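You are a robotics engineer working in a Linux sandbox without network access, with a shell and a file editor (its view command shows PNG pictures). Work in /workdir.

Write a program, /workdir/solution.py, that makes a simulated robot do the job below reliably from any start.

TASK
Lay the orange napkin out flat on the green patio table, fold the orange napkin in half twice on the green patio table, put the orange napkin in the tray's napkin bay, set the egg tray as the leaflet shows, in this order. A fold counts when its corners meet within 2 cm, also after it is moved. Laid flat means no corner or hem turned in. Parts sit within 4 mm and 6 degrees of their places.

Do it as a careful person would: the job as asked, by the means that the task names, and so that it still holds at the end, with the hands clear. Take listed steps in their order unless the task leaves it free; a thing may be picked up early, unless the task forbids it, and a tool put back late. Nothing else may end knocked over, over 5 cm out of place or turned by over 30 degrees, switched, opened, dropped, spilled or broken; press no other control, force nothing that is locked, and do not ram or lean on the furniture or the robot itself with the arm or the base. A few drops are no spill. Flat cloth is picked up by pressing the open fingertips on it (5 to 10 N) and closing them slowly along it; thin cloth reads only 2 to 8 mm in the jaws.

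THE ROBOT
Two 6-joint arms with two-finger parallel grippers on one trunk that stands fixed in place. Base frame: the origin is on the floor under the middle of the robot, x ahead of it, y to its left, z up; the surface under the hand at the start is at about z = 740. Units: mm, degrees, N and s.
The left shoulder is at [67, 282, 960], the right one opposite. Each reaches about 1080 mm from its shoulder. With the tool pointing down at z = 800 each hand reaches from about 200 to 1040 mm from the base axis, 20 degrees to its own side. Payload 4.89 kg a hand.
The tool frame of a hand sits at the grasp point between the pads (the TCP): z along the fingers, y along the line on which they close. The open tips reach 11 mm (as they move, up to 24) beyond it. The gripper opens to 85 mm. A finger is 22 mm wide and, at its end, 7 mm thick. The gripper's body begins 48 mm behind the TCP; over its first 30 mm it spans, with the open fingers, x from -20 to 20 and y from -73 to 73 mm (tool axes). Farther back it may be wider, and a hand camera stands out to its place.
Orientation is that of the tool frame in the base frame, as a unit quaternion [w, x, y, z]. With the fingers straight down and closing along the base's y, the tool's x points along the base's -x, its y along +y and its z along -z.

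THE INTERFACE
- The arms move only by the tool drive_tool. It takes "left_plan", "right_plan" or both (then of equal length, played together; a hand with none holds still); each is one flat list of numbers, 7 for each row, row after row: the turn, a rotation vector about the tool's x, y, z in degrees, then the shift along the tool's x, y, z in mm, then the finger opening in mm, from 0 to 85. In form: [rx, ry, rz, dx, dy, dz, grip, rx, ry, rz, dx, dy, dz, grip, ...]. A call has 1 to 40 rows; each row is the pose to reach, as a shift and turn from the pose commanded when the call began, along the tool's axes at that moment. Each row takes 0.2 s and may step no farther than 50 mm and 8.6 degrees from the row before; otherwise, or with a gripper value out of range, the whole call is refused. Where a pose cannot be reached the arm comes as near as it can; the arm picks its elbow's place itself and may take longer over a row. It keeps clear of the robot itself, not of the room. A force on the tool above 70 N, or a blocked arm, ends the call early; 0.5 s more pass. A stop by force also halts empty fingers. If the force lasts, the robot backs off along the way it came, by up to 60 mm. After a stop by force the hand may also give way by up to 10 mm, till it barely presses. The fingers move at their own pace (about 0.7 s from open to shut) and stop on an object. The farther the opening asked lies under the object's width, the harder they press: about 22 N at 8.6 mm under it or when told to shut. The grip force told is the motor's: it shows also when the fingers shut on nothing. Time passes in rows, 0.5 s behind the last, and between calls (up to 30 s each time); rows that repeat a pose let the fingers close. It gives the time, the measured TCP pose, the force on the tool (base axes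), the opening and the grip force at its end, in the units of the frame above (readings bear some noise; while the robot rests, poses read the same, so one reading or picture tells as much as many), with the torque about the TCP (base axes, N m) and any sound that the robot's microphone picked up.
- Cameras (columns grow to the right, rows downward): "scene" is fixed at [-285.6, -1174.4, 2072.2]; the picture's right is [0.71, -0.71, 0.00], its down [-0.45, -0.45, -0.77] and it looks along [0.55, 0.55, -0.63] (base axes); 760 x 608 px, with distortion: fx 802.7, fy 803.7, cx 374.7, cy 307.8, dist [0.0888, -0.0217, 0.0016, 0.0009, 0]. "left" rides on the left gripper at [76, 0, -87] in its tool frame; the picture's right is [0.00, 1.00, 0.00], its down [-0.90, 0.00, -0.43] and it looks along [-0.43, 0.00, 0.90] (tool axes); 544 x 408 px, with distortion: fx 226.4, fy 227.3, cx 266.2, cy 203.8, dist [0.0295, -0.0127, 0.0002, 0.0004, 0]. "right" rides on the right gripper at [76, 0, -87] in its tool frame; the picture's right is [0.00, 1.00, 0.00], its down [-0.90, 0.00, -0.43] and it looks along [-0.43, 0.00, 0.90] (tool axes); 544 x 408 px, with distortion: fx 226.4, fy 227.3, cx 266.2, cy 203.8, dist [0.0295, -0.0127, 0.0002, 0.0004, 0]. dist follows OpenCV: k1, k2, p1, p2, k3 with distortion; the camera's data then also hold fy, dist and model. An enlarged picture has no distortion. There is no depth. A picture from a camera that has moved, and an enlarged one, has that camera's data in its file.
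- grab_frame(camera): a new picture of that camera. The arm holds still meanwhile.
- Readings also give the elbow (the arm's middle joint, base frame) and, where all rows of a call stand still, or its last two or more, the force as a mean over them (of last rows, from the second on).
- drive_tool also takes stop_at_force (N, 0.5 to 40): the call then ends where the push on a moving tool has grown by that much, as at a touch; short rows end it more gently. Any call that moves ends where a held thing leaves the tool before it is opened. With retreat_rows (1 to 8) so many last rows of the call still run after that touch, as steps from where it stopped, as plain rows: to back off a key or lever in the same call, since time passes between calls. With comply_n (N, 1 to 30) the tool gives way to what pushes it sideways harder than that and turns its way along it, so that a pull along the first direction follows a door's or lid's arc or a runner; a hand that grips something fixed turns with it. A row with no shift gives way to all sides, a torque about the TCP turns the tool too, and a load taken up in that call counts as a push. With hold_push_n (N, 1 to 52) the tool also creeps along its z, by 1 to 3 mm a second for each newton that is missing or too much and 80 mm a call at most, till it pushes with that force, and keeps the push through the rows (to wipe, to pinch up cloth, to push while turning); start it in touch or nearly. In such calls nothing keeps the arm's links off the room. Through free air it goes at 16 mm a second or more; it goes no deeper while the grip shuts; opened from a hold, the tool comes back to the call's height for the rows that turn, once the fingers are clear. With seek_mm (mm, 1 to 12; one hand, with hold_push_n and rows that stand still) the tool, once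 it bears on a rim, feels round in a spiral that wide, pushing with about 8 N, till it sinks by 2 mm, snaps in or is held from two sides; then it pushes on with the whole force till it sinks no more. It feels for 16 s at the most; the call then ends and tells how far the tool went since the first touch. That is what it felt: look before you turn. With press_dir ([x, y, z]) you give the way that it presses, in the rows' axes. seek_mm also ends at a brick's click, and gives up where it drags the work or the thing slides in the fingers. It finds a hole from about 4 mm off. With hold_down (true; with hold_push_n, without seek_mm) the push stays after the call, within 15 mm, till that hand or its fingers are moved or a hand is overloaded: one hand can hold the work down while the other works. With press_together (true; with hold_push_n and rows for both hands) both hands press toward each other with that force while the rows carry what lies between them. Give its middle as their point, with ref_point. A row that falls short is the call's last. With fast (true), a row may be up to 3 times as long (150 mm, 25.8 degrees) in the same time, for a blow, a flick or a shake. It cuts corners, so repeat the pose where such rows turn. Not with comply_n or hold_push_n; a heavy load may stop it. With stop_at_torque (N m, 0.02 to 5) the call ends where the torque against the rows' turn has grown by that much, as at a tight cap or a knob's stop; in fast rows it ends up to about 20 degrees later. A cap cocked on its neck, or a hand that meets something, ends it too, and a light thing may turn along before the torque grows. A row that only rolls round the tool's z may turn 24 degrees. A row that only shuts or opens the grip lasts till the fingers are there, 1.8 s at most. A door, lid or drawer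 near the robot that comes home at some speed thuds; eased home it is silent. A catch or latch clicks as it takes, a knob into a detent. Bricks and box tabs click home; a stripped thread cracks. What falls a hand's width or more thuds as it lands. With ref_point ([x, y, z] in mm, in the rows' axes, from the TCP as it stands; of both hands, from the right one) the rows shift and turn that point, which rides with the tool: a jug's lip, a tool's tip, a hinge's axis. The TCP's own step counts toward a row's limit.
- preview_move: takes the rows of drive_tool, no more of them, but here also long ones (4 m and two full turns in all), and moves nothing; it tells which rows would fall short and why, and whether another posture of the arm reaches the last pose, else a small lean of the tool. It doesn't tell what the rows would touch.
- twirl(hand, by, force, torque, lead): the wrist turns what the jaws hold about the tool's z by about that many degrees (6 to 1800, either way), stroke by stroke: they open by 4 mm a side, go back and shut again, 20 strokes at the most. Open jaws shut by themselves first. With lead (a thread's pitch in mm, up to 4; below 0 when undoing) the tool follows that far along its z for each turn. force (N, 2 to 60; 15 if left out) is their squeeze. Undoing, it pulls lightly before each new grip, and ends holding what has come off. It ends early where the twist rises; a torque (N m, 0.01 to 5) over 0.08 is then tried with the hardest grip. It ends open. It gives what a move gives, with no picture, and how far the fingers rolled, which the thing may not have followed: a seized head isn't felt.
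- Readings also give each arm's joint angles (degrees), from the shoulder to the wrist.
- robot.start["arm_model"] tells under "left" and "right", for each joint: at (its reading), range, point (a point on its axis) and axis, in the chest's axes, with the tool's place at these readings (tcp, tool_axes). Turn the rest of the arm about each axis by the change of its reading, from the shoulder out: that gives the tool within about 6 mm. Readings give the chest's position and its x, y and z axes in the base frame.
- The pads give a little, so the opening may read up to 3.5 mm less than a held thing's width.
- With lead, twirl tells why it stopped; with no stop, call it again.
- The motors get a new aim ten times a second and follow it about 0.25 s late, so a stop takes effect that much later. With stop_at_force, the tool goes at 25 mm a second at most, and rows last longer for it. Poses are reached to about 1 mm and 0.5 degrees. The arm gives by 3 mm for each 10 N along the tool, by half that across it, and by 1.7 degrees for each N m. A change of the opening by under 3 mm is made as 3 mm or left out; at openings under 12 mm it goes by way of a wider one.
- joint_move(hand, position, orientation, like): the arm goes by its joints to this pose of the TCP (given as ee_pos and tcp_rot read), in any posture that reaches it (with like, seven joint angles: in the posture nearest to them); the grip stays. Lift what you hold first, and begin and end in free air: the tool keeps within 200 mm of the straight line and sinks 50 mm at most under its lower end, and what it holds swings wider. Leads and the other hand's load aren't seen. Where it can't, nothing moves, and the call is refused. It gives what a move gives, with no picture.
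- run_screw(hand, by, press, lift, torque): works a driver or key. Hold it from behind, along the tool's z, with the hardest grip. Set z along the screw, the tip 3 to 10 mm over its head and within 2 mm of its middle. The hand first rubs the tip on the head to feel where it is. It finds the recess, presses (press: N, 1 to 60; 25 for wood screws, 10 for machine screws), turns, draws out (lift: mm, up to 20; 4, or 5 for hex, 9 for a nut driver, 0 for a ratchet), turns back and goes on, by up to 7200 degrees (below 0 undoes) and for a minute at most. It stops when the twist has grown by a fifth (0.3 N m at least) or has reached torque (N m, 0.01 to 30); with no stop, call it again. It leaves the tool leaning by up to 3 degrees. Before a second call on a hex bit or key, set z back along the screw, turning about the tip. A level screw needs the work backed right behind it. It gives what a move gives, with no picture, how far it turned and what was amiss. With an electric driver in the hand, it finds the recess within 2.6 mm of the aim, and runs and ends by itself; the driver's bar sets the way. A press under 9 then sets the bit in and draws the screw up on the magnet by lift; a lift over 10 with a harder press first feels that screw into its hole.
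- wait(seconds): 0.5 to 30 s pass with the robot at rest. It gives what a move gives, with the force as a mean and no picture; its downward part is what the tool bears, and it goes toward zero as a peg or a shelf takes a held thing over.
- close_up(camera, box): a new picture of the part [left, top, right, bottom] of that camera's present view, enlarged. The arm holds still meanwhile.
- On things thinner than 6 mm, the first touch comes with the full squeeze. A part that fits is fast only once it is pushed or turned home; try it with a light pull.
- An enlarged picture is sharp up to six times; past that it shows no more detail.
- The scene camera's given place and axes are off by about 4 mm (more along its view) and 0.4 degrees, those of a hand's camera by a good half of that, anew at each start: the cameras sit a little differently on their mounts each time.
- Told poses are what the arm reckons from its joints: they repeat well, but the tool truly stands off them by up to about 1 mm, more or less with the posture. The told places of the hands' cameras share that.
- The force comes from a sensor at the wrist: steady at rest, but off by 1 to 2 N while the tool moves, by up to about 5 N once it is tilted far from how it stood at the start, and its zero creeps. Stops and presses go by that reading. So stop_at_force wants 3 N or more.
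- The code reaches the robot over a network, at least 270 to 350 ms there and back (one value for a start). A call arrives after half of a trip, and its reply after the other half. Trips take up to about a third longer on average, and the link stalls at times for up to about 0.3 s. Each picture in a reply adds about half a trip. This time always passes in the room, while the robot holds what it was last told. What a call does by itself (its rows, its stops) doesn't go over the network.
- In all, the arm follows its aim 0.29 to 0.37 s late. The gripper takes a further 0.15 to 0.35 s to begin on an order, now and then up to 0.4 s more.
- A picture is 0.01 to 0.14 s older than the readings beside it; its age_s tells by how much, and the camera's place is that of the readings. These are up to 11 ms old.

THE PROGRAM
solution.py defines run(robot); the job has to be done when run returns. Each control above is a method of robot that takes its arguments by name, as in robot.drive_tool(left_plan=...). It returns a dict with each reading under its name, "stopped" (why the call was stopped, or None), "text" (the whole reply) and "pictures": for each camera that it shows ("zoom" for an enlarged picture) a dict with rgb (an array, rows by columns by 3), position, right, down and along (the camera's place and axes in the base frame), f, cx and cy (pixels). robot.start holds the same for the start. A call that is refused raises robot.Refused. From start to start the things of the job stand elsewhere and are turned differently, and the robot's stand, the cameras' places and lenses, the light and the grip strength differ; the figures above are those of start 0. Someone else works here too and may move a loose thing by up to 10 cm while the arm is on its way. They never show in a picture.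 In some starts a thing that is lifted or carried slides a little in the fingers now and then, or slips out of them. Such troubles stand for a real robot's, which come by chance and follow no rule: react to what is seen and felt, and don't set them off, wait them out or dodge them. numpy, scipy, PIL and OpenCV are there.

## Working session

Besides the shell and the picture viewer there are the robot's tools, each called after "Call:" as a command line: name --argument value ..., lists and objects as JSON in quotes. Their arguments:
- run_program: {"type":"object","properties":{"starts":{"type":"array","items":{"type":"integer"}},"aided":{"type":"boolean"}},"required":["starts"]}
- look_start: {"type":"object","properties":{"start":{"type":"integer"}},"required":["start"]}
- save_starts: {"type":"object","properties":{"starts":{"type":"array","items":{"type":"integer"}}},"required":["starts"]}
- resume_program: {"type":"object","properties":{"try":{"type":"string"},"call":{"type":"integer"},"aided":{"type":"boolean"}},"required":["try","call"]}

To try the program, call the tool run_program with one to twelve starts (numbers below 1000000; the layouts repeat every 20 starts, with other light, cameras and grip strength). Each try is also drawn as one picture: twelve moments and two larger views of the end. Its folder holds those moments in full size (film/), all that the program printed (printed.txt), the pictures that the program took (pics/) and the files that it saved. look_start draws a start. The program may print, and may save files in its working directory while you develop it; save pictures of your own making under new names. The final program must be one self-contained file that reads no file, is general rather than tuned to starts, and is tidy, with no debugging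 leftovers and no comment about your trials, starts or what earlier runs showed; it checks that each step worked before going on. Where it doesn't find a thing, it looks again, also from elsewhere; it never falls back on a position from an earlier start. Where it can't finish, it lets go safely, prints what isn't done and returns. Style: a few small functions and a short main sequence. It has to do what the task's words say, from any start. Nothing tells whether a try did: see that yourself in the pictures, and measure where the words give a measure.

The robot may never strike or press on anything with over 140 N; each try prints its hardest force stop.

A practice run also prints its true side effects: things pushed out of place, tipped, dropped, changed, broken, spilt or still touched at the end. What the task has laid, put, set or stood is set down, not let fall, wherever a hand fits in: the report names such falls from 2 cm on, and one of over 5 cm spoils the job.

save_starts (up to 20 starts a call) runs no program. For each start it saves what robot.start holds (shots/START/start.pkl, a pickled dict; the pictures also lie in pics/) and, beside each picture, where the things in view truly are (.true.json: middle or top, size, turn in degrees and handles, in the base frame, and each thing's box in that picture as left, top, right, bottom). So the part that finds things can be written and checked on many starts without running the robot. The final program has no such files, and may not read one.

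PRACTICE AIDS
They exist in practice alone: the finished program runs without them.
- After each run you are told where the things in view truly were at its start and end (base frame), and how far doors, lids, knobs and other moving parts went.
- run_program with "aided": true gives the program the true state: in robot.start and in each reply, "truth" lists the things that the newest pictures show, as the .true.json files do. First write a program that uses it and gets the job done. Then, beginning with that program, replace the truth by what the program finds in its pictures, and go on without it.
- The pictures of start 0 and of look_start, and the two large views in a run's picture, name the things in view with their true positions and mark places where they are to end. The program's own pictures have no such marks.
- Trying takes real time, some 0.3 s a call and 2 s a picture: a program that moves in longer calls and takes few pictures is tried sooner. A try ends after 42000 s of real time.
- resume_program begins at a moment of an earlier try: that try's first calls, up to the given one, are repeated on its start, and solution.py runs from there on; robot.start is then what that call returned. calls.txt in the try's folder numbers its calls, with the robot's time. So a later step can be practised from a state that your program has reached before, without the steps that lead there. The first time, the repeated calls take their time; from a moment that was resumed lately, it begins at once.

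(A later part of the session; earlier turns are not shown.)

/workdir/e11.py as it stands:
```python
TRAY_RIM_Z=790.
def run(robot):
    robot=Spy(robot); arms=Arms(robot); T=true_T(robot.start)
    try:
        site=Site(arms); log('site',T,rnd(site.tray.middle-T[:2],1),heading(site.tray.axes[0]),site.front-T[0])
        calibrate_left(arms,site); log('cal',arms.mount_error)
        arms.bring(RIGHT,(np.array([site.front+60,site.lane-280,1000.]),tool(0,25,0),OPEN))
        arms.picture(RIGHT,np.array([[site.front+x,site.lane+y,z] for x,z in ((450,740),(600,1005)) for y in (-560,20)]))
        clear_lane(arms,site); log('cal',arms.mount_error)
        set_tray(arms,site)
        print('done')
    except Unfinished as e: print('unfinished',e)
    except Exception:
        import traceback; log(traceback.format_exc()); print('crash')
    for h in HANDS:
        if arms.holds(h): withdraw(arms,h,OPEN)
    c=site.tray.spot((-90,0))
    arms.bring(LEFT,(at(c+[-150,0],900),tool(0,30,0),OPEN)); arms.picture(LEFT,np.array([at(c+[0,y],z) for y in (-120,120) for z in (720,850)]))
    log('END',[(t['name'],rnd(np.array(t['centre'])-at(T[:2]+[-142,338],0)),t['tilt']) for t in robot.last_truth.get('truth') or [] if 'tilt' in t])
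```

Call:
run_program --starts '[0,1,2,6,7,10,11,12,13,16,18,19]' --aided true

```text
start 0: the program ran to its end; ended at 506 s after 221 calls; force stops 0; side effects: none; picture: runs/016_start0/film.png
truly, at the start (base frame, mm): orange napkin middle [758.0, 88.0, 759.0], its own corners [[736.0, 119.0, 741.0], [662.0, 52.0, 741.0], [827.0, 41.0, 743.0], [822.0, 161.0, 741.0]], 24% lying open; green patio table top [830.0, 20.0, 740.0], turned -90.0 degrees; tray's napkin bay top [749.0, 358.0, 746.0], turned -90.0 degrees; egg cup middle [898.0, -261.0, 762.0], turned 42.0 degrees; boiled egg middle [829.0, -152.0, 768.0], turned 159.0 degrees; egg cup middle [566.0, -128.0, 762.0], turned 35.0 degrees; boiled egg middle [707.0, -256.0, 768.0], turned -109.0 degrees; salt pot middle [631.0, -278.0, 767.0], turned 36.0 degrees; pepper pot middle [705.0, -164.0, 767.0], turned -84.0 degrees; honey pot middle [526.0, -371.0, 762.0], turned -28.0 degrees; honey pot lid middle [703.0, -458.0, 756.0], turned -135.0 degrees; egg tray middle [688.0, 358.0, 753.0], turned -90.0 degrees
truly, at the end (base frame, mm): orange napkin middle [758.0, 88.0, 759.0], its own corners [[736.0, 119.0, 741.0], [662.0, 52.0, 741.0], [827.0, 41.0, 743.0], [822.0, 161.0, 741.0]], 24% lying open; green patio table top [830.0, 20.0, 740.0], turned -90.0 degrees; tray's napkin bay top [749.0, 358.0, 746.0], turned -90.0 degrees; egg cup middle [617.0, 288.0, 768.0], turned 26.0 degrees; boiled egg middle [617.0, 288.0, 808.0], turned 114.0 degrees; egg cup middle [616.0, 426.0, 768.0], turned 49.0 degrees; boiled egg middle [616.0, 426.0, 808.0], turned 93.0 degrees; salt pot middle [631.0, -278.0, 767.0], turned 36.0 degrees; pepper pot middle [618.0, -361.0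, 767.0], turned -54.0 degrees; honey pot middle [526.0, -371.0, 762.0], turned -28.0 degrees; honey pot lid middle [703.0, -458.0, 756.0], turned -135.0 degrees; egg tray middle [688.0, 358.0, 753.0], turned -90.0 degrees; divider board middle [635.0, -713.0, 776.0], turned -90.0 degrees; cane plate middle [548.0, -760.0, 757.0], turned -90.0 degrees
crash

start 1: the program ran to its end; ended at 134 s after 62 calls; force stops 0; side effects: none; picture: runs/016_start1/film.png
truly, at the start (base frame, mm): orange napkin middle [694.0, -81.0, 756.0], its own corners [[658.0, -47.0, 741.0], [610.0, -135.0, 742.0], [801.0, -84.0, 741.0], [722.0, 0.0, 741.0]], 28% lying open; green patio table top [730.0, -80.0, 740.0], turned -90.0 degrees; tray's napkin bay top [649.0, 258.0, 746.0], turned -90.0 degrees; egg cup middle [533.0, -228.0, 762.0], turned 173.0 degrees; boiled egg middle [456.0, -435.0, 768.0], turned -179.0 degrees; egg cup middle [737.0, -547.0, 762.0], turned -38.0 degrees; boiled egg middle [784.0, -363.0, 768.0], turned -27.0 degrees; salt pot middle [664.0, -261.0, 767.0], turned -60.0 degrees; pepper pot middle [445.0, -353.0, 767.0], turned 97.0 degrees; honey pot middle [779.0, -162.0, 762.0], turned -106.0 degrees; honey pot lid middle [588.0, -435.0, 756.0], turned 102.0 degrees; egg tray middle [588.0, 258.0, 753.0], turned -90.0 degrees; leaflet middle [944.0, -339.0, 873.0], turned -94.0 degrees
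truly, at the end (base frame, mm): orange napkin middle [694.0, -81.0, 756.0], its own corners [[658.0, -47.0, 741.0], [610.0, -135.0, 742.0], [801.0, -84.0, 741.0], [722.0, 0.0, 741.0]], 28% lying open; green patio table top [730.0, -80.0, 740.0], turned -90.0 degrees; tray's napkin bay top [649.0, 258.0, 746.0], turned -90.0 degrees; egg cup middle [509.0, -123.0, 762.0], turned 172.0 degrees; boiled egg middle [456.0, -435.0, 768.0], turned -179.0 degrees; egg cup middle [737.0, -547.0, 762.0], turned -38.0 degrees; boiled egg middle [784.0, -363.0, 768.0], turned -27.0 degrees; salt pot middle [649.0, -514.0, 767.0], turned 0.0 degrees; pepper pot middle [522.0, -500.0, 767.0], turned 134.0 degrees; honey pot middle [779.0, -162.0, 762.0], turned -106.0 degrees; honey pot lid middle [588.0, -435.0, 756.0], turned 102.0 degrees; egg tray middle [588.0, 258.0, 753.0], turned -90.0 degrees; divider board middle [535.0, -813.0, 776.0], turned -90.0 degrees
crash

start 2: the program ran to its end; ended at 116 s after 53 calls; force stops 0; side effects: none; picture: runs/016_start2/film.png
truly, at the start (base frame, mm): orange napkin middle [588.0, 135.0, 758.0], its own corners [[568.0, 170.0, 741.0], [500.0, 118.0, 741.0], [657.0, 55.0, 741.0], [707.0, 146.0, 752.0]], 24% lying open; green patio table top [680.0, 120.0, 740.0], turned -90.0 degrees; tray's napkin bay top [599.0, 458.0, 746.0], turned -90.0 degrees; egg cup middle [692.0, -62.0, 762.0], turned 0.0 degrees; boiled egg middle [460.0, -30.0, 768.0], turned -3.0 degrees; egg cup middle [523.0, -249.0, 762.0], turned -174.0 degrees; boiled egg middle [536.0, -40.0, 768.0], turned -69.0 degrees; salt pot middle [367.0, -216.0, 767.0], turned -104.0 degrees; pepper pot middle [507.0, -184.0, 767.0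], turned -33.0 degrees; honey pot middle [609.0, -350.0, 762.0], turned -89.0 degrees; honey pot lid middle [378.0, 26.0, 756.0], turned -165.0 degrees; leaflet middle [886.0, -191.0, 873.0], turned -94.0 degrees; egg tray middle [538.0, 458.0, 753.0], turned -90.0 degrees
truly, at the end (base frame, mm): orange napkin middle [588.0, 135.0, 758.0], its own corners [[568.0, 170.0, 741.0], [500.0, 118.0, 741.0], [657.0, 55.0, 741.0], [707.0, 146.0, 752.0]], 24% lying open; green patio table top [680.0, 120.0, 740.0], turned -90.0 degrees; tray's napkin bay top [599.0, 458.0, 746.0], turned -90.0 degrees; egg cup middle [707.0, -313.0, 762.0], turned -60.0 degrees; boiled egg middle [512.0, -341.0, 768.0], turned 12.0 degrees; egg cup middle [523.0, -249.0, 762.0], turned -174.0 degrees; boiled egg middle [441.0, -285.0, 768.0], turned -69.0 degrees; pepper pot middle [507.0, -184.0, 767.0], turned -33.0 degrees; honey pot middle [609.0, -350.0, 762.0], turned -89.0 degrees; honey pot lid middle [378.0, 26.0, 756.0], turned -165.0 degrees; egg tray middle [538.0, 458.0, 753.0], turned -90.0 degrees; divider board middle [485.0, -613.0, 776.0], turned -90.0 degrees; grooved shelf board middle [535.0, -660.0, 776.0], turned -90.0 degrees; plain shelf board middle [585.0, -660.0, 776.0], turned -90.0 degrees; roof board middle [635.0, -660.0, 790.0], turned -90.0 degrees; roof board middle [685.0, -660.0, 790.0], turned -90.0 degrees
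crash

start 6: the program ran to its end; ended at 180 s after 82 calls; force stops 0; side effects: none; picture: runs/016_start6/film.png
truly, at the start (base frame, mm): orange napkin middle [834.0, -14.0, 760.0], its own corners [[801.0, 9.0, 741.0], [784.0, -101.0, 741.0], [921.0, -27.0, 741.0], [938.0, 55.0, 741.0]], 25% lying open; green patio table top [880.0, -80.0, 740.0], turned -90.0 degrees; tray's napkin bay top [799.0, 258.0, 746.0], turned -90.0 degrees; egg cup middle [704.0, -330.0, 762.0], turned -99.0 degrees; boiled egg middle [809.0, -227.0, 768.0], turned -131.0 degrees; egg cup middle [605.0, -270.0, 762.0], turned 107.0 degrees; boiled egg middle [853.0, -513.0, 768.0], turned -166.0 degrees; salt pot middle [578.0, -551.0, 767.0], turned 155.0 degrees; pepper pot middle [923.0, -189.0, 767.0], turned 147.0 degrees; honey pot middle [767.0, -527.0, 762.0], turned 144.0 degrees; honey pot lid middle [701.0, -237.0, 756.0], turned 3.0 degrees; egg tray middle [738.0, 258.0, 753.0], turned -90.0 degrees; divider board middle [685.0, -813.0, 776.0], turned -90.0 degrees
truly, at the end (base frame, mm): orange napkin middle [834.0, -14.0, 760.0], its own corners [[801.0, 9.0, 741.0], [784.0, -101.0, 741.0], [921.0, -27.0, 741.0], [938.0, 55.0, 741.0]], 25% lying open; green patio table top [880.0, -80.0, 740.0], turned -90.0 degrees; tray's napkin bay top [799.0, 258.0, 746.0], turned -90.0 degrees; egg cup middle [707.0, -390.0, 762.0], turned -54.0 degrees; boiled egg middle [931.0, -559.0, 768.0], turned -116.0 degrees; egg cup middle [651.0, -125.0, 762.0], turned 106.0 degrees; boiled egg middle [853.0, -513.0, 768.0], turned -166.0 degrees; salt pot middle [578.0, -551.0, 767.0], turned 155.0 degrees; pepper pot middle [847.0, -600.0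, 767.0], turned 177.0 degrees; honey pot middle [767.0, -527.0, 762.0], turned 144.0 degrees; honey pot lid middle [678.0, -474.0, 756.0], turned 19.0 degrees; egg tray middle [738.0, 258.0, 753.0], turned -90.0 degrees
crash

start 7: the program ran to its end; ended at 162 s after 81 calls; force stops 0; side effects: none; picture: runs/016_start7/film.png
truly, at the start (base frame, mm): orange napkin middle [709.0, 138.0, 760.0], its own corners [[697.0, 175.0, 741.0], [626.0, 145.0, 741.0], [784.0, 44.0, 741.0], [802.0, 190.0, 750.0]], 23% lying open; green patio table top [780.0, 120.0, 740.0], turned -90.0 degrees; tray's napkin bay top [699.0, 458.0, 746.0], turned -90.0 degrees; egg cup middle [588.0, -198.0, 762.0], turned -80.0 degrees; boiled egg middle [645.0, -96.0, 760.0], turned -86.0 degrees; egg cup middle [624.0, -50.0, 762.0], turned -111.0 degrees; boiled egg middle [532.0, -69.0, 768.0], turned -165.0 degrees; salt pot middle [575.0, -269.0, 767.0], turned 108.0 degrees; pepper pot middle [503.0, -285.0, 767.0], turned -119.0 degrees; honey pot middle [632.0, -333.0, 762.0], turned -160.0 degrees; honey pot lid middle [767.0, -310.0, 756.0], turned 52.0 degrees; egg tray middle [638.0, 458.0, 753.0], turned -90.0 degrees; leaflet middle [957.0, -229.0, 873.0], turned -98.0 degrees; divider board middle [585.0, -613.0, 776.0], turned -90.0 degrees
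truly, at the end (base frame, mm): orange napkin middle [709.0, 138.0, 760.0], its own corners [[697.0, 175.0, 741.0], [626.0, 145.0, 741.0], [784.0, 44.0, 741.0], [802.0, 190.0, 750.0]], 23% lying open; green patio table top [780.0, 120.0, 740.0], turned -90.0 degrees; tray's napkin bay top [699.0, 458.0, 746.0], turned -90.0 degrees; egg cup middle [588.0, -198.0, 762.0], turned -80.0 degrees; boiled egg middle [555.0, -370.0, 760.0], turned -174.0 degrees; egg cup middle [652.0, -246.0, 762.0], turned -36.0 degrees; boiled egg middle [499.0, -191.0, 768.0], turned 165.0 degrees; salt pot middle [575.0, -269.0, 767.0], turned 108.0 degrees; pepper pot middle [503.0, -285.0, 767.0], turned -119.0 degrees; honey pot middle [632.0, -333.0, 762.0], turned -160.0 degrees; honey pot lid middle [767.0, -310.0, 756.0], turned 52.0 degrees; egg tray middle [638.0, 458.0, 753.0], turned -90.0 degrees; divider board middle [585.0, -613.0, 776.0], turned -90.0 degrees; cane plate middle [498.0, -660.0, 757.0], turned -90.0 degrees; grooved shelf board middle [635.0, -660.0, 776.0], turned -90.0 degrees; divider board middle [585.0, -707.0, 776.0], turned -90.0 degrees
crash

start 10: the program ran to its end; ended at 96 s after 44 calls; force stops 0; side effects: none; picture: runs/016_start10/film.png
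truly, at the start (base frame, mm): orange napkin middle [737.0, 188.0, 760.0], its own corners [[707.0, 221.0, 741.0], [647.0, 138.0, 746.0], [801.0, 136.0, 741.0], [855.0, 250.0, 741.0]], 27% lying open; green patio table top [830.0, 120.0, 740.0], turned -90.0 degrees; tray's napkin bay top [749.0, 458.0, 746.0], turned -90.0 degrees; egg cup middle [663.0, -272.0, 762.0], turned 178.0 degrees; boiled egg middle [717.0, -127.0, 768.0], turned -30.0 degrees; egg cup middle [828.0, -41.0, 762.0], turned -64.0 degrees; boiled egg middle [569.0, -36.0, 768.0], turned -64.0 degrees; salt pot middle [700.0, -61.0, 767.0], turned 33.0 degrees; pepper pot middle [586.0, -136.0, 767.0], turned 97.0 degrees; honey pot middle [918.0, -87.0, 762.0], turned -10.0 degrees; honey pot lid middle [602.0, -399.0, 756.0], turned -1.0 degrees; egg tray middle [688.0, 458.0, 753.0], turned -90.0 degrees
truly, at the end (base frame, mm): orange napkin middle [737.0, 188.0, 760.0], its own corners [[707.0, 221.0, 741.0], [647.0, 138.0, 746.0], [801.0, 136.0, 741.0], [855.0, 250.0, 741.0]], 27% lying open; green patio table top [830.0, 120.0, 740.0], turned -90.0 degrees; tray's napkin bay top [749.0, 458.0, 746.0], turned -90.0 degrees; egg cup middle [663.0, -272.0, 762.0], turned 178.0 degrees; boiled egg middle [702.0, -186.0, 768.0], turned 0.0 degrees; egg cup middle [828.0, -41.0, 762.0], turned -64.0 degrees; boiled egg middle [569.0, -36.0, 768.0], turned -64.0 degrees; salt pot middle [700.0, -61.0, 767.0], turned 33.0 degrees; pepper pot middle [591.0, -186.0, 767.0], turned 111.0 degrees; honey pot middle [919.0, -87.0, 762.0], turned -10.0 degrees; honey pot lid middle [602.0, -399.0, 756.0], turned -1.0 degrees; egg tray middle [688.0, 458.0, 753.0], turned -90.0 degrees; divider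 board middle [635.0, -613.0, 776.0], turned -90.0 degrees; cane plate middle [548.0, -660.0, 757.0], turned -90.0 degrees; divider board middle [635.0, -707.0, 776.0], turned -90.0 degrees; grooved shelf board middle [685.0, -660.0, 776.0], turned -90.0 degrees
crash

start 11: the program ran to its end; ended at 189 s after 128 calls; force stops 0; side effects: none; picture: runs/016_start11/film.png
truly, at the start (base frame, mm): orange napkin middle [614.0, 145.0, 758.0], its own corners [[578.0, 171.0, 741.0], [535.0, 85.0, 741.0], [713.0, 121.0, 741.0], [654.0, 255.0, 743.0]], 22% lying open; green patio table top [680.0, 70.0, 740.0], turned -90.0 degrees; tray's napkin bay top [599.0, 408.0, 746.0], turned -90.0 degrees; egg cup middle [400.0, -439.0, 762.0], turned -160.0 degrees; boiled egg middle [626.0, -81.0, 768.0], turned -18.0 degrees; egg cup middle [552.0, -403.0, 762.0], turned 151.0 degrees; boiled egg middle [596.0, -262.0, 768.0], turned -19.0 degrees; salt pot middle [396.0, -318.0, 767.0], turned 178.0 degrees; pepper pot middle [645.0, -345.0, 767.0], turned -6.0 degrees; honey pot middle [434.0, -221.0, 762.0], turned 94.0 degrees; honey pot lid middle [723.0, -441.0, 756.0], turned -70.0 degrees; egg tray middle [538.0, 408.0, 753.0], turned -90.0 degrees; leaflet middle [874.0, -112.0, 873.0], turned -86.0 degrees; divider board middle [485.0, -663.0, 776.0], turned -90.0 degrees; roof board middle [635.0, -710.0, 790.0], turned -90.0 degrees; roof board middle [685.0, -710.0, 790.0], turned -90.0 degrees
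truly, at the end (base frame, mm): orange napkin middle [614.0, 145.0, 758.0], its own corners [[578.0, 171.0, 741.0], [535.0, 85.0, 741.0], [713.0, 121.0, 741.0], [654.0, 255.0, 743.0]], 22% lying open; green patio table top [680.0, 70.0, 740.0], turned -90.0 degrees; tray's napkin bay top [599.0, 408.0, 746.0], turned -90.0 degrees; egg cup middle [400.0, -439.0, 762.0], turned -160.0 degrees; boiled egg middle [626.0, -81.0, 768.0], turned -18.0 degrees; egg cup middle [552.0, -403.0, 762.0], turned 151.0 degrees; boiled egg middle [596.0, -262.0, 768.0], turned -19.0 degrees; salt pot middle [396.0, -318.0, 767.0], turned 178.0 degrees; pepper pot middle [645.0, -345.0, 767.0], turned -6.0 degrees; honey pot middle [434.0, -221.0, 762.0], turned 94.0 degrees; honey pot lid middle [723.0, -441.0, 756.0], turned -70.0 degrees; egg tray middle [538.0, 408.0, 753.0], turned -90.0 degrees; divider board middle [485.0, -663.0, 776.0], turned -90.0 degrees; cane plate middle [398.0, -710.0, 757.0], turned -90.0 degrees; grooved shelf board middle [535.0, -710.0, 776.0], turned -90.0 degrees; plain shelf board middle [585.0, -710.0, 776.0], turned -90.0 degrees
unfinished there is no room for the napkin

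start 12: the program ran to its end; ended at 345 s after 152 calls; force stops 0; side effects: none; picture: runs/016_start12/film.png
truly, at the start (base frame, mm): orange napkin middle [708.0, 123.0, 759.0], its own corners [[668.0, 151.0, 741.0], [614.0, 88.0, 747.0], [787.0, 81.0, 743.0], [813.0, 217.0, 741.0]], 28% lying open; green patio table top [830.0, 70.0, 740.0], turned -90.0 degrees; tray's napkin bay top [749.0, 408.0, 746.0], turned -90.0 degrees; egg cup middle [883.0, -248.0, 762.0], turned -86.0 degrees; boiled egg middle [693.0, -462.0, 768.0], turned -44.0 degrees; egg cup middle [876.0, -95.0, 762.0], turned 163.0 degrees; boiled egg middle [759.0, -76.0, 768.0], turned -84.0 degrees; salt pot middle [610.0, -71.0, 767.0], turned 27.0 degrees; pepper pot middle [657.0, -296.0, 767.0], turned -106.0 degrees; honey pot middle [582.0, -277.0, 762.0], turned -54.0 degrees; honey pot lid middle [835.0, -365.0, 756.0], turned -165.0 degrees; egg tray middle [688.0, 408.0, 753.0], turned -90.0 degrees
truly, at the end (base frame, mm): orange napkin middle [708.0, 123.0, 759.0], its own corners [[668.0, 151.0, 741.0], [614.0, 88.0, 747.0], [787.0, 81.0, 743.0], [813.0, 217.0, 741.0]], 28% lying open; green patio table top [830.0, 70.0, 740.0], turned -90.0 degrees; tray's napkin bay top [749.0, 408.0, 746.0], turned -90.0 degrees; egg cup middle [616.0, 477.0, 768.0], turned -87.0 degrees; boiled egg middle [616.0, 339.0, 808.0], turned -15.0 degrees; egg cup middle [616.0, 339.0, 768.0], turned 164.0 degrees; boiled egg middle [615.0, 477.0, 808.0], turned -69.0 degrees; salt pot middle [534.0, -365.0, 767.0], turned 117.0 degrees; pepper pot middle [657.0, -296.0, 767.0], turned -106.0 degrees; honey pot middle [582.0, -277.0, 762.0], turned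 -54.0 degrees; honey pot lid middle [835.0, -365.0, 756.0], turned -165.0 degrees; egg tray middle [688.0, 408.0, 753.0], turned -90.0 degrees; divider board middle [635.0, -663.0, 776.0], turned -90.0 degrees; cane plate middle [548.0, -710.0, 757.0], turned -90.0 degrees; grooved shelf board middle [685.0, -710.0, 776.0], turned -90.0 degrees; divider board middle [635.0, -757.0, 776.0], turned -90.0 degrees
crash

start 13: the program ran to its end; ended at 318 s after 136 calls; force stops 0; side effects: none; picture: runs/016_start13/film.png
truly, at the start (base frame, mm): orange napkin middle [619.0, -37.0, 760.0], its own corners [[587.0, 0.0, 741.0], [530.0, -61.0, 741.0], [699.0, -73.0, 751.0], [718.0, 34.0, 751.0]], 23% lying open; green patio table top [730.0, -80.0, 740.0], turned -90.0 degrees; tray's napkin bay top [649.0, 258.0, 746.0], turned -90.0 degrees; egg cup middle [728.0, -580.0, 762.0], turned -74.0 degrees; boiled egg middle [793.0, -312.0, 768.0], turned -133.0 degrees; egg cup middle [782.0, -493.0, 762.0], turned 68.0 degrees; boiled egg middle [644.0, -397.0, 768.0], turned 132.0 degrees; salt pot middle [688.0, -221.0, 767.0], turned 74.0 degrees; pepper pot middle [509.0, -591.0, 767.0], turned 98.0 degrees; honey pot middle [551.0, -443.0, 762.0], turned -13.0 degrees; honey pot lid middle [643.0, -483.0, 756.0], turned 18.0 degrees; egg tray middle [588.0, 258.0, 753.0], turned -90.0 degrees; leaflet middle [945.0, -349.0, 873.0], turned -90.0 degrees
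truly, at the end (base frame, mm): orange napkin middle [619.0, -37.0, 760.0], its own corners [[587.0, 0.0, 741.0], [530.0, -61.0, 741.0], [699.0, -73.0, 751.0], [718.0, 34.0, 751.0]], 23% lying open; green patio table top [730.0, -80.0, 740.0], turned -90.0 degrees; tray's napkin bay top [649.0, 258.0, 746.0], turned -90.0 degrees; egg cup middle [515.0, 188.0, 768.0], turned -75.0 degrees; boiled egg middle [515.0, 327.0, 808.0], turned -134.0 degrees; egg cup middle [515.0, 327.0, 768.0], turned 69.0 degrees; boiled egg middle [516.0, 188.0, 808.0], turned 117.0 degrees; salt pot middle [480.0, -387.0, 767.0], turned 104.0 degrees; pepper pot middle [509.0, -591.0, 767.0], turned 98.0 degrees; honey pot middle [551.0, -443.0, 762.0], turned -13.0 degrees; honey pot lid middle [643.0, -483.0, 756.0], turned 18.0 degrees; egg tray middle [588.0, 258.0, 753.0], turned -90.0 degrees
crash

start 16: the program ran to its end; ended at 41 s after 20 calls; force stops 0; side effects: none; picture: runs/016_start16/film.png
truly, at the start (base frame, mm): orange napkin middle [597.0, 110.0, 758.0], its own corners [[560.0, 148.0, 741.0], [507.0, 48.0, 741.0], [670.0, 57.0, 746.0], [714.0, 188.0, 741.0]], 31% lying open; green patio table top [730.0, 70.0, 740.0], turned -90.0 degrees; tray's napkin bay top [649.0, 408.0, 746.0], turned -90.0 degrees; egg cup middle [634.0, -77.0, 762.0], turned -1.0 degrees; boiled egg middle [643.0, -198.0, 768.0], turned -36.0 degrees; egg cup middle [617.0, -427.0, 762.0], turned -66.0 degrees; boiled egg middle [760.0, -286.0, 768.0], turned 59.0 degrees; salt pot middle [769.0, -25.0, 767.0], turned -33.0 degrees; pepper pot middle [567.0, -213.0, 767.0], turned -30.0 degrees; honey pot middle [720.0, -388.0, 762.0], turned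 -10.0 degrees; honey pot lid middle [574.0, -296.0, 756.0], turned 158.0 degrees; egg tray middle [588.0, 408.0, 753.0], turned -90.0 degrees; leaflet middle [940.0, -196.0, 873.0], turned -85.0 degrees
truly, at the end (base frame, mm): orange napkin middle [597.0, 110.0, 758.0], its own corners [[560.0, 148.0, 741.0], [507.0, 48.0, 741.0], [670.0, 57.0, 746.0], [714.0, 188.0, 741.0]], 31% lying open; green patio table top [730.0, 70.0, 740.0], turned -90.0 degrees; tray's napkin bay top [649.0, 408.0, 746.0], turned -90.0 degrees; egg cup middle [634.0, -77.0, 762.0], turned -1.0 degrees; boiled egg middle [643.0, -198.0, 768.0], turned -36.0 degrees; egg cup middle [617.0, -427.0, 762.0], turned -66.0 degrees; boiled egg middle [760.0, -286.0, 768.0], turned 59.0 degrees; salt pot middle [769.0, -25.0, 767.0], turned -33.0 degrees; pepper pot middle [567.0, -213.0, 767.0], turned -30.0 degrees; honey pot middle [720.0, -388.0, 762.0], turned -10.0 degrees; honey pot lid middle [574.0, -296.0, 756.0], turned 158.0 degrees; egg tray middle [588.0, 408.0, 753.0], turned -90.0 degrees; divider board middle [535.0, -663.0, 776.0], turned -90.0 degrees; cane plate middle [448.0, -710.0, 757.0], turned -90.0 degrees; grooved shelf board middle [585.0, -710.0, 776.0], turned -90.0 degrees; plain shelf board middle [635.0, -710.0, 776.0], turned -90.0 degrees
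crash

start 18: the program ran to its end; ended at 549 s after 242 calls; force stops 0; side effects: none; picture: runs/016_start18/film.png
truly, at the start (base frame, mm): orange napkin middle [631.0, 76.0, 759.0], its own corners [[610.0, 116.0, 741.0], [546.0, 49.0, 741.0], [708.0, 30.0, 743.0], [696.0, 176.0, 741.0]], 27% lying open; green patio table top [680.0, 70.0, 740.0], turned -90.0 degrees; tray's napkin bay top [599.0, 408.0, 746.0], turned -90.0 degrees; egg cup middle [511.0, -463.0, 762.0], turned -79.0 degrees; boiled egg middle [597.0, -164.0, 768.0], turned 131.0 degrees; egg cup middle [521.0, -70.0, 762.0], turned 59.0 degrees; boiled egg middle [440.0, -297.0, 768.0], turned -179.0 degrees; salt pot middle [429.0, -227.0, 767.0], turned -73.0 degrees; pepper pot middle [410.0, -83.0, 767.0], turned -147.0 degrees; honey pot middle [651.0, -404.0, 762.0], turned 31.0 degrees; honey pot lid middle [531.0, -272.0, 756.0], turned 28.0 degrees; egg tray middle [538.0, 408.0, 753.0], turned -90.0 degrees; leaflet middle [872.0, -226.0, 873.0], turned -87.0 degrees
truly, at the end (base frame, mm): orange napkin middle [631.0, 76.0, 759.0], its own corners [[610.0, 116.0, 741.0], [546.0, 49.0, 741.0], [708.0, 30.0, 743.0], [696.0, 176.0, 741.0]], 27% lying open; green patio table top [680.0, 70.0, 740.0], turned -90.0 degrees; tray's napkin bay top [599.0, 408.0, 746.0], turned -90.0 degrees; egg cup middle [467.0, 339.0, 768.0], turned -34.0 degrees; boiled egg middle [466.0, 476.0, 808.0], turned 146.0 degrees; egg cup middle [466.0, 476.0, 768.0], turned 58.0 degrees; boiled egg middle [467.0, 339.0, 808.0], turned -106.0 degrees; salt pot middle [429.0, -227.0, 767.0], turned -73.0 degrees; pepper pot middle [404.0, -377.0, 767.0], turned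 -132.0 degrees; honey pot middle [459.0, 409.0, 768.0], turned 121.0 degrees; honey pot lid middle [459.0, 409.0, 799.0], turned 117.0 degrees; egg tray middle [538.0, 408.0, 753.0], turned -90.0 degrees; divider board middle [485.0, -663.0, 776.0], turned -90.0 degrees; grooved shelf board middle [535.0, -710.0, 776.0], turned -90.0 degrees; cane plate middle [398.0, -710.0, 757.0], turned -90.0 degrees; plain shelf board middle [585.0, -710.0, 776.0], turned -90.0 degrees
crash

start 19: the program ran to its end; ended at 226 s after 107 calls; force stops 0; side effects: none; picture: runs/016_start19/film.png
truly, at the start (base frame, mm): orange napkin middle [598.0, 4.0, 758.0], its own corners [[576.0, 34.0, 741.0], [526.0, -36.0, 741.0], [689.0, -49.0, 741.0], [653.0, 80.0, 749.0]], 20% lying open; green patio table top [730.0, -30.0, 740.0], turned -90.0 degrees; tray's napkin bay top [649.0, 308.0, 746.0], turned -90.0 degrees; egg cup middle [470.0, -184.0, 762.0], turned -168.0 degrees; boiled egg middle [697.0, -178.0, 768.0], turned 21.0 degrees; egg cup middle [601.0, -314.0, 762.0], turned 21.0 degrees; boiled egg middle [754.0, -525.0, 768.0], turned 169.0 degrees; salt pot middle [524.0, -315.0, 767.0], turned 41.0 degrees; pepper pot middle [605.0, -225.0, 767.0], turned 113.0 degrees; honey pot middle [784.0, -333.0, 762.0], turned -180.0 degrees; honey pot lid middle [450.0, -368.0, 756.0], turned 95.0 degrees; egg tray middle [588.0, 308.0, 753.0], turned -90.0 degrees; leaflet middle [941.0, -217.0, 873.0], turned -96.0 degrees
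truly, at the end (base frame, mm): orange napkin middle [598.0, 4.0, 758.0], its own corners [[576.0, 34.0, 741.0], [526.0, -36.0, 741.0], [689.0, -49.0, 741.0], [653.0, 80.0, 749.0]], 20% lying open; green patio table top [730.0, -30.0, 740.0], turned -90.0 degrees; tray's napkin bay top [649.0, 308.0, 746.0], turned -90.0 degrees; egg cup middle [466.0, -450.0, 762.0], turned 163.0 degrees; boiled egg middle [676.0, -461.0, 760.0], turned -137.0 degrees; egg cup middle [514.0, 376.0, 773.0], turned 8.0 degrees; boiled egg middle [754.0, -525.0, 768.0], turned 169.0 degrees; salt pot middle [524.0, -315.0, 767.0], turned 41.0 degrees; pepper pot middle [564.0, -394.0, 767.0], turned 23.0 degrees; honey pot middle [784.0, -333.0, 762.0], turned -180.0 degrees; honey pot lid middle [450.0, -368.0, 756.0], turned 95.0 degrees; egg tray middle [588.0, 308.0, 753.0], turned -90.0 degrees; divider board middle [535.0, -763.0, 776.0], turned -90.0 degrees
unfinished the cup is not in its place
```

```bash
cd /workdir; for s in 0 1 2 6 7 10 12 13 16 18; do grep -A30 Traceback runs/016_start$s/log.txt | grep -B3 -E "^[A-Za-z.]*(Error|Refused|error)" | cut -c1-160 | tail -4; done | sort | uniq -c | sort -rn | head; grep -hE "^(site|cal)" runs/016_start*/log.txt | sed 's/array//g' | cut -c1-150
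```

```text
     10 IndexError: index 1 is out of bounds for axis 0 with size 1
     10   File "solution.py", line 310, in edges_near
     10     lines = spots[:, None] + offsets * normals[np.searchsorted(run, places, "right") - 1, None]
     10                                        ~~~~~~~^^^^^^^^^^^^^^^^^^^^^^^^^^^^^^^^^^^^^^^^^^^^^^^^^
site [830.  20. 740.] [-140.0, 335.5] 0.0 -360.0
cal {'left': ([ 2.13771617, -1.34752956,  0.        ]), 'right': ([0., 0., 0.])}
cal {'left': ([ 2.13771617, -1.34752956,  0.        ]), 'right': ([-0.74761932,  3.11678781,  0.        ])}
site [730. -80. 740.] [-139.8, 338.0] 0.0 -355.75
cal {'left': ([0.00573921, 0.20370396, 0.        ]), 'right': ([0., 0., 0.])}
cal {'left': ([0.00573921, 0.20370396, 0.        ]), 'right': ([-2.28132459, -0.32991233,  0.        ])}
site [830. 120. 740.] [-142.2, 339.8] 0.0 -359.25
cal {'left': ([0.11679509, 0.95852722, 0.        ]), 'right': ([0., 0., 0.])}
site [680.  70. 740.] [-134.0, 338.0] 0.0 -355.0
cal {'left': ([-3.46161534, -0.10370743,  0.        ]), 'right': ([0., 0., 0.])}
site [830.  70. 740.] [-143.8, 336.5] 0.0 -359.75
cal {'left': ([ 1.14515489, -1.24419314,  0.        ]), 'right': ([0., 0., 0.])}
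cal {'left': ([ 1.14515489, -1.24419314,  0.        ]), 'right': ([-1.26441595, -1.72626759,  0.        ])}
site [730. -80. 740.] [-142.0, 338.8] 0.0 -358.0
cal {'left': ([0.4159792 , 0.85906665, 0.        ]), 'right': ([0., 0., 0.])}
cal {'left': ([0.4159792 , 0.85906665, 0.        ]), 'right': ([-1.93152948, -0.92993706,  0.        ])}
site [730.  70. 740.] [-141.2, 337.2] 0.0 -355.25
cal {'left': ([-0.87216534, -1.11098708,  0.        ]), 'right': ([0., 0., 0.])}
site [680.  70. 740.] [-140.8, 338.8] 0.0 -355.75
cal {'left': ([-2.10891173, -0.59609325,  0.        ]), 'right': ([0., 0., 0.])}
cal {'left': ([-2.10891173, -0.59609325,  0.        ]), 'right': ([-0.18748995, -1.11959264,  0.        ])}
site [730. -30. 740.] [-139.7, 337.4] -0.8680572509765626 -355.7165328100315
cal {'left': ([-2.28056853, -0.07409578,  0.        ]), 'right': ([0., 0., 0.])}
cal {'left': ([-2.28056853, -0.07409578,  0.        ]), 'right': ([2.8515227 , 1.42735736, 0.        ])}
site [680. 120. 740.] [-139.3, 339.0] 0.0 -358.2500305175781
cal {'left': ([-0.75340748,  0.82318223,  0.        ]), 'right': ([0., 0., 0.])}
site [880. -80. 740.] [-140.5, 335.8] 0.0 -363.5
cal {'left': ([0., 0., 0.]), 'right': ([0., 0., 0.])}
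cal {'left': ([0., 0., 0.]), 'right': ([-3.74187775, -2.09015609,  0.        ])}
site [780. 120. 740.] [-142.5, 335.2] 0.0 -359.5
cal {'left': ([ 1.19276918, -2.55426275,  0.        ]), 'right': ([0., 0., 0.])}
```

```bash
cd /workdir; grep -vE "look_down t=|withdraw|close_up|carry" runs/016_start18/log.txt | cut -c1-150 | sed -n '60,200p' | grep -vE "^#[0-9]+ pick .*w(6[0-9]|4[5-9]|33)" | tail -85
```

```text
   placed cup [465.8, 338.4, 746.2] [0.6, -0.7, 0.2] 1.0
#94 bring t=207.4 r=410 L[543.9, 476.4, 888.8] F[-0.5, -0.4, 0.2] w85.3 g0.1 R[430.3, -479.6, 1059.4] F[0.6, 0.0, -0.4] w83.5 g0.1 
   TRUE ('egg cup', [466, 476, 768], 0, 58.0)
   placed cup [465.4, 475.9, 746.5] [0.0, -0.9, 0.5] 1.0
#96 bring t=210.5 r=416 L[428.6, 479.5, 1059.8] F[0.0, -0.5, 0.0] w85.3 g0.1 R[479.5, -229.4, 889.8] F[0.0, -0.2, 0.4] w83.5 g0.0 
   TRUE ('boiled egg', [440, -297, 768], 0, -179.0)
   guess egg 0 [439.8, -296.0, 737.9, 0.0] 1.0 1.0 1.97
   guess egg 105 [437.6, -294.4, 732.1, 316.7] 0.78 0.24 0.89
   guess egg 105 [440.5, -295.3, 738.3, 234.7] 0.78 0.3 1.05
#103 bring t=223.0 r=437 L[429.8, 480.4, 1059.8] F[-0.7, -0.1, -0.1] w85.3 g0.1 R[479.8, -231.0, 890.2] F[0.0, -0.3, -0.3] w85.3 g0.1 
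#105 bring t=228.2 r=446 L[430.1, 480.1, 1060.5] F[-0.4, 0.0, 0.0] w85.3 g0.1 R[446.6, -308.9, 890.2] F[0.2, -0.1, 0.0] w85.3 g0.0 
   TRUE ('salt pot', [429, -227, 767], 0, -73.0)
   guess salt 0 [427.0, -225.4, 733.5, 0.0] 0.95 1.0 1.84
   guess egg 0 [426.5, -222.8, 705.6, 0.0] 0.56 0.14 0.14
   guess salt 90 [425.3, -218.1, 730.1, 445.8] 0.5 0.23 0.57
#107 bring t=231.6 r=451 L[430.0, 480.2, 1059.8] F[0.0, -0.1, 0.6] w85.3 g0.1 R[640.8, -367.5, 888.9] F[-0.5, 0.2, 0.2] w85.3 g0.0 
   TRUE ('boiled egg', [571, -349, 768], 1, 131.0)
   guess egg 0 [569.6, -348.5, 737.9, 0.0] 0.99 1.0 1.96
   guess egg 105 [568.6, -348.7, 731.4, 49.4] 0.78 0.23 0.87
   guess egg 105 [569.4, -348.6, 739.5, 219.1] 0.78 0.3 1.07
#111 pick t=238.7 r=463 R[570.1, -348.3, 781.1] F[-0.1, -0.2, 0.8] w42.9 g21.6 
#113 lower t=246.5 r=480 R[458.6, 28.4, 781.1] F[-0.6, -0.3, 1.0] w42.9 g22.0 
#116 bring t=253.4 r=494 L[537.5, 29.4, 889.0] F[-0.1, -0.3, 0.4] w85.3 g0.1 R[429.0, -480.2, 1057.9] F[0.1, -0.1, 0.1] w85.3 g0.0 
   TRUE ('boiled egg', [460, 28, 768], 1, 146.0)
   guess egg 0 [459.0, 28.2, 737.5, 0.0] 0.94 1.0 1.9
   guess egg 105 [458.6, 27.6, 739.0, 239.2] 0.74 0.28 1.0
   guess egg 105 [456.0, 29.6, 745.0, 154.3] 0.74 0.37 1.02
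#120 pick t=260.5 r=507 L[459.3, 27.6, 781.4] F[-0.1, -0.4, 1.1] w42.9 g22.0 
#122 lower t=268.0 r=526 L[465.8, 475.8, 821.9] F[-0.5, 0.0, 1.1] w42.9 g21.9 STOP stopped in row 7 (left hand): touch
   lower egg 5.5 [0.4, -0.1]
#125 bring t=273.4 r=538 L[543.5, 475.9, 890.3] F[-0.2, 0.1, -0.2] w85.3 g0.0 R[430.1, -480.0, 1059.8] F[0.0, 0.0, -0.4] w85.3 g0.0 
   TRUE ('boiled egg', [466, 476, 808], 2, 146.0) ('egg cup', [466, 476, 768], 0, 58.0)
   placed egg [465.5, 476.2, 778.1] [0.1, 0.3, 3.1] 1.0
#127 bring t=275.7 r=543 L[543.4, 338.9, 889.1] F[-0.2, 0.2, 0.1] w85.3 g0.1 R[430.1, -479.9, 1059.9] F[-0.2, -0.2, 0.0] w85.3 g0.1 
   TRUE ('egg cup', [467, 339, 768], 0, -34.0)
   placed cup [465.9, 338.6, 746.7] [0.7, -0.5, 0.7] 1.0
#129 bring t=278.6 r=548 L[430.3, 479.6, 1060.7] F[-0.1, -0.8, 0.1] w85.3 g0.0 R[501.8, -226.7, 889.9] F[-0.3, -0.2, 0.4] w85.3 g0.1 
   TRUE ('salt pot', [429, -227, 767], 0, -73.0)
   guess salt 0 [427.5, -226.3, 733.6, 0.0] 0.94 1.0 1.83
   guess egg 0 [424.2, -228.3, 752.5, 0.0] 0.56 0.09 0.45
   guess salt 90 [420.2, -225.8, 750.0, 176.3] 0.5 0.19 0.52
#131 bring t=281.7 r=554 L[430.4, 479.6, 1060.1] F[-0.6, -0.4, 0.0] w85.3 g0.1 R[610.5, -181.0, 1202.9] F[-0.7, 0.0, -0.4] w85.3 g0.1 
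#133 bring t=285.1 r=561 L[429.6, 480.1, 1059.9] F[-0.2, -0.1, -0.1] w85.3 g0.1 R[426.2, -298.7, 889.9] F[0.0, -0.5, 0.3] w85.3 g0.1 
   TRUE ('boiled egg', [348, -299, 760], 103, 6.0)
   guess egg 105 [349.5, -298.7, 739.2, 181.8] 0.95 0.73 1.67
   guess egg 105 [345.9, -298.9, 732.6, 361.9] 0.92 0.37 1.16
   guess egg 0 [348.1, -298.4, 753.9, 0.0] 0.86 0.28 0.9
#137 pick t=292.4 r=575 R[350.7, -299.3, 778.6] F[0.1, -0.5, 1.3] w42.9 g21.1 
#139 lower t=299.8 r=591 R[430.7, 28.5, 778.1] F[-0.3, -0.2, 0.6] w42.9 g21.7 
#142 bring t=307.8 r=604 L[509.6, 29.1, 890.6] F[-0.2, 0.0, 0.3] w85.3 g0.0 R[431.0, -480.6, 1058.7] F[0.0, 0.6, -0.1] w85.3 g0.0 
   TRUE ('boiled egg', [430, 32, 760], 103, -70.0)
   guess egg 105 [429.3, 28.4, 738.9, 87.7] 0.95 0.67 1.6
   guess egg 105 [430.2, 32.9, 736.3, 269.1] 0.92 0.28 1.14
   guess egg 0 [429.4, 26.2, 738.4, 0.0] 0.85 0.34 1.17
#146 pick t=318.9 r=623 L[430.0, 38.7, 775.1] F[-1.6, 0.3, 0.9] w42.9 g20.3 
#148 lower t=328.6 r=643 L[429.1, 42.8, 770.8] F[-2.5, 0.7, 3.1] w42.9 g20.9 
#151 bring t=336.4 r=657 L[507.8, 27.4, 889.7] F[-0.9, 0.0, 0.1] w85.3 g0.1 R[429.9, -480.2, 1060.5] F[-0.8, 0.1, 0.2] w85.3 g0.1 
   TRUE ('boiled egg', [424, 71, 760], 103, 144.0)
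#153 bring t=338.1 r=660 L[501.5, 68.0, 889.8] F[-0.7, -0.1, -0.4] w85.3 g0.0 R[429.8, -480.5, 1059.4] F[-0.2, -0.4, 0.6] w85.3 g0.0 
   TRUE ('boiled egg', [424, 71, 760], 103, 144.0)
   guess egg 105 [422.9, 67.4, 739.6, 87.7] 0.95 0.72 1.66
   guess egg 105 [423.9, 71.9, 736.8, 265.9] 0.92 0.34 1.21
   guess egg 0 [422.9, 64.6, 737.3, 0.0] 0.86 0.61 1.42
#157 pick t=348.2 r=675 L[423.3, 77.7, 774.9] F[-1.6, 0.4, 1.3] w42.9 g20.8 
#159 lower t=358.0 r=694 L[422.8, 82.2, 770.7] F[-2.2, 0.8, 0.0] w42.9 g20.3 
#162 bring t=365.8 r=707 L[501.0, 66.6, 890.1] F[-0.6, 0.1, -0.2] w83.5 g0.0 R[430.3, -479.8, 1059.8] F[-0.7, 0.0, 0.4] w85.3 g0.0 
   TRUE ('boiled egg', [415, 114, 760], 103, -8.0)
#164 bring t=367.7 r=710 L[489.7, 90.0, 889.6] F[-0.6, -0.4, 0.2] w83.5 g0.0 R[430.2, -480.8, 1060.7] F[-0.3, 0.0, -0.1] w85.3 g0.0 
   TRUE ('boiled egg', [415, 114, 760], 103, -8.0)
   guess egg 105 [416.2, 111.1, 739.2, 120.8] 0.9 0.66 1.54
   guess egg 105 [412.3, 114.7, 740.6, 303.2] 0.88 0.47 1.34
   guess egg 0 [416.9, 109.5, 740.3, 0.0] 0.85 0.39 1.24
#168 pick t=375.6 r=723 L[416.8, 111.2, 779.1] F[-1.1, 0.1, 0.4] w42.9 g21.6 
#170 lower t=381.4 r=734 L[430.6, 28.7, 778.8] F[-0.4, -0.1, 0.4] w42.9 g21.4 STOP stopped in row 8 (left hand): touch
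#173 bring t=388.6 r=745 L[507.6, 28.3, 889.4] F[-0.7, -0.1, 0.1] w59.7 g0.1 R[430.2, -479.8, 1060.0] F[0.1, -0.1, -0.2] w85.3 g0.1 
   TRUE ('boiled egg', [431, 32, 760], 105, -45.0)
   guess egg 105 [430.0, 28.8, 738.5, 88.4] 0.96 0.74 1.68
   guess egg 105 [430.5, 33.4, 734.7, 268.6] 0.92 0.33 1.17
   guess egg 0 [430.1, 26.1, 737.2, 0.0] 0.86 0.6 1.41
#175 pick t=393.6 r=754 L[431.5, 66.9, 809.9] F[-1.7, 0.1, 0.6] w59.7 g0.1 
#176 pick t=396.4 r=758 L[430.2, 38.8, 775.3] F[-1.7, 0.6, 0.6] w59.7 g0.0 
#177 pick t=398.1 r=761 L[430.1, 38.8, 775.5] F[-1.7, 0.5, 1.2] w42.9 g22.6 
#179 lower t=407.9 r=780 L[430.8, 43.4, 770.6] F[-1.9, 0.7, 0.2] w42.9 g22.4 
#182 bring t=416.1 r=792 L[507.8, 27.7, 889.6] F[-0.4, -0.3, 0.1] w59.7 g0.0 R[429.8, -479.8, 1060.0] F[-0.6, 0.0, -0.6] w85.3 g0.1 
   TRUE ('boiled egg', [430, 27, 768], 2, -105.0)
```

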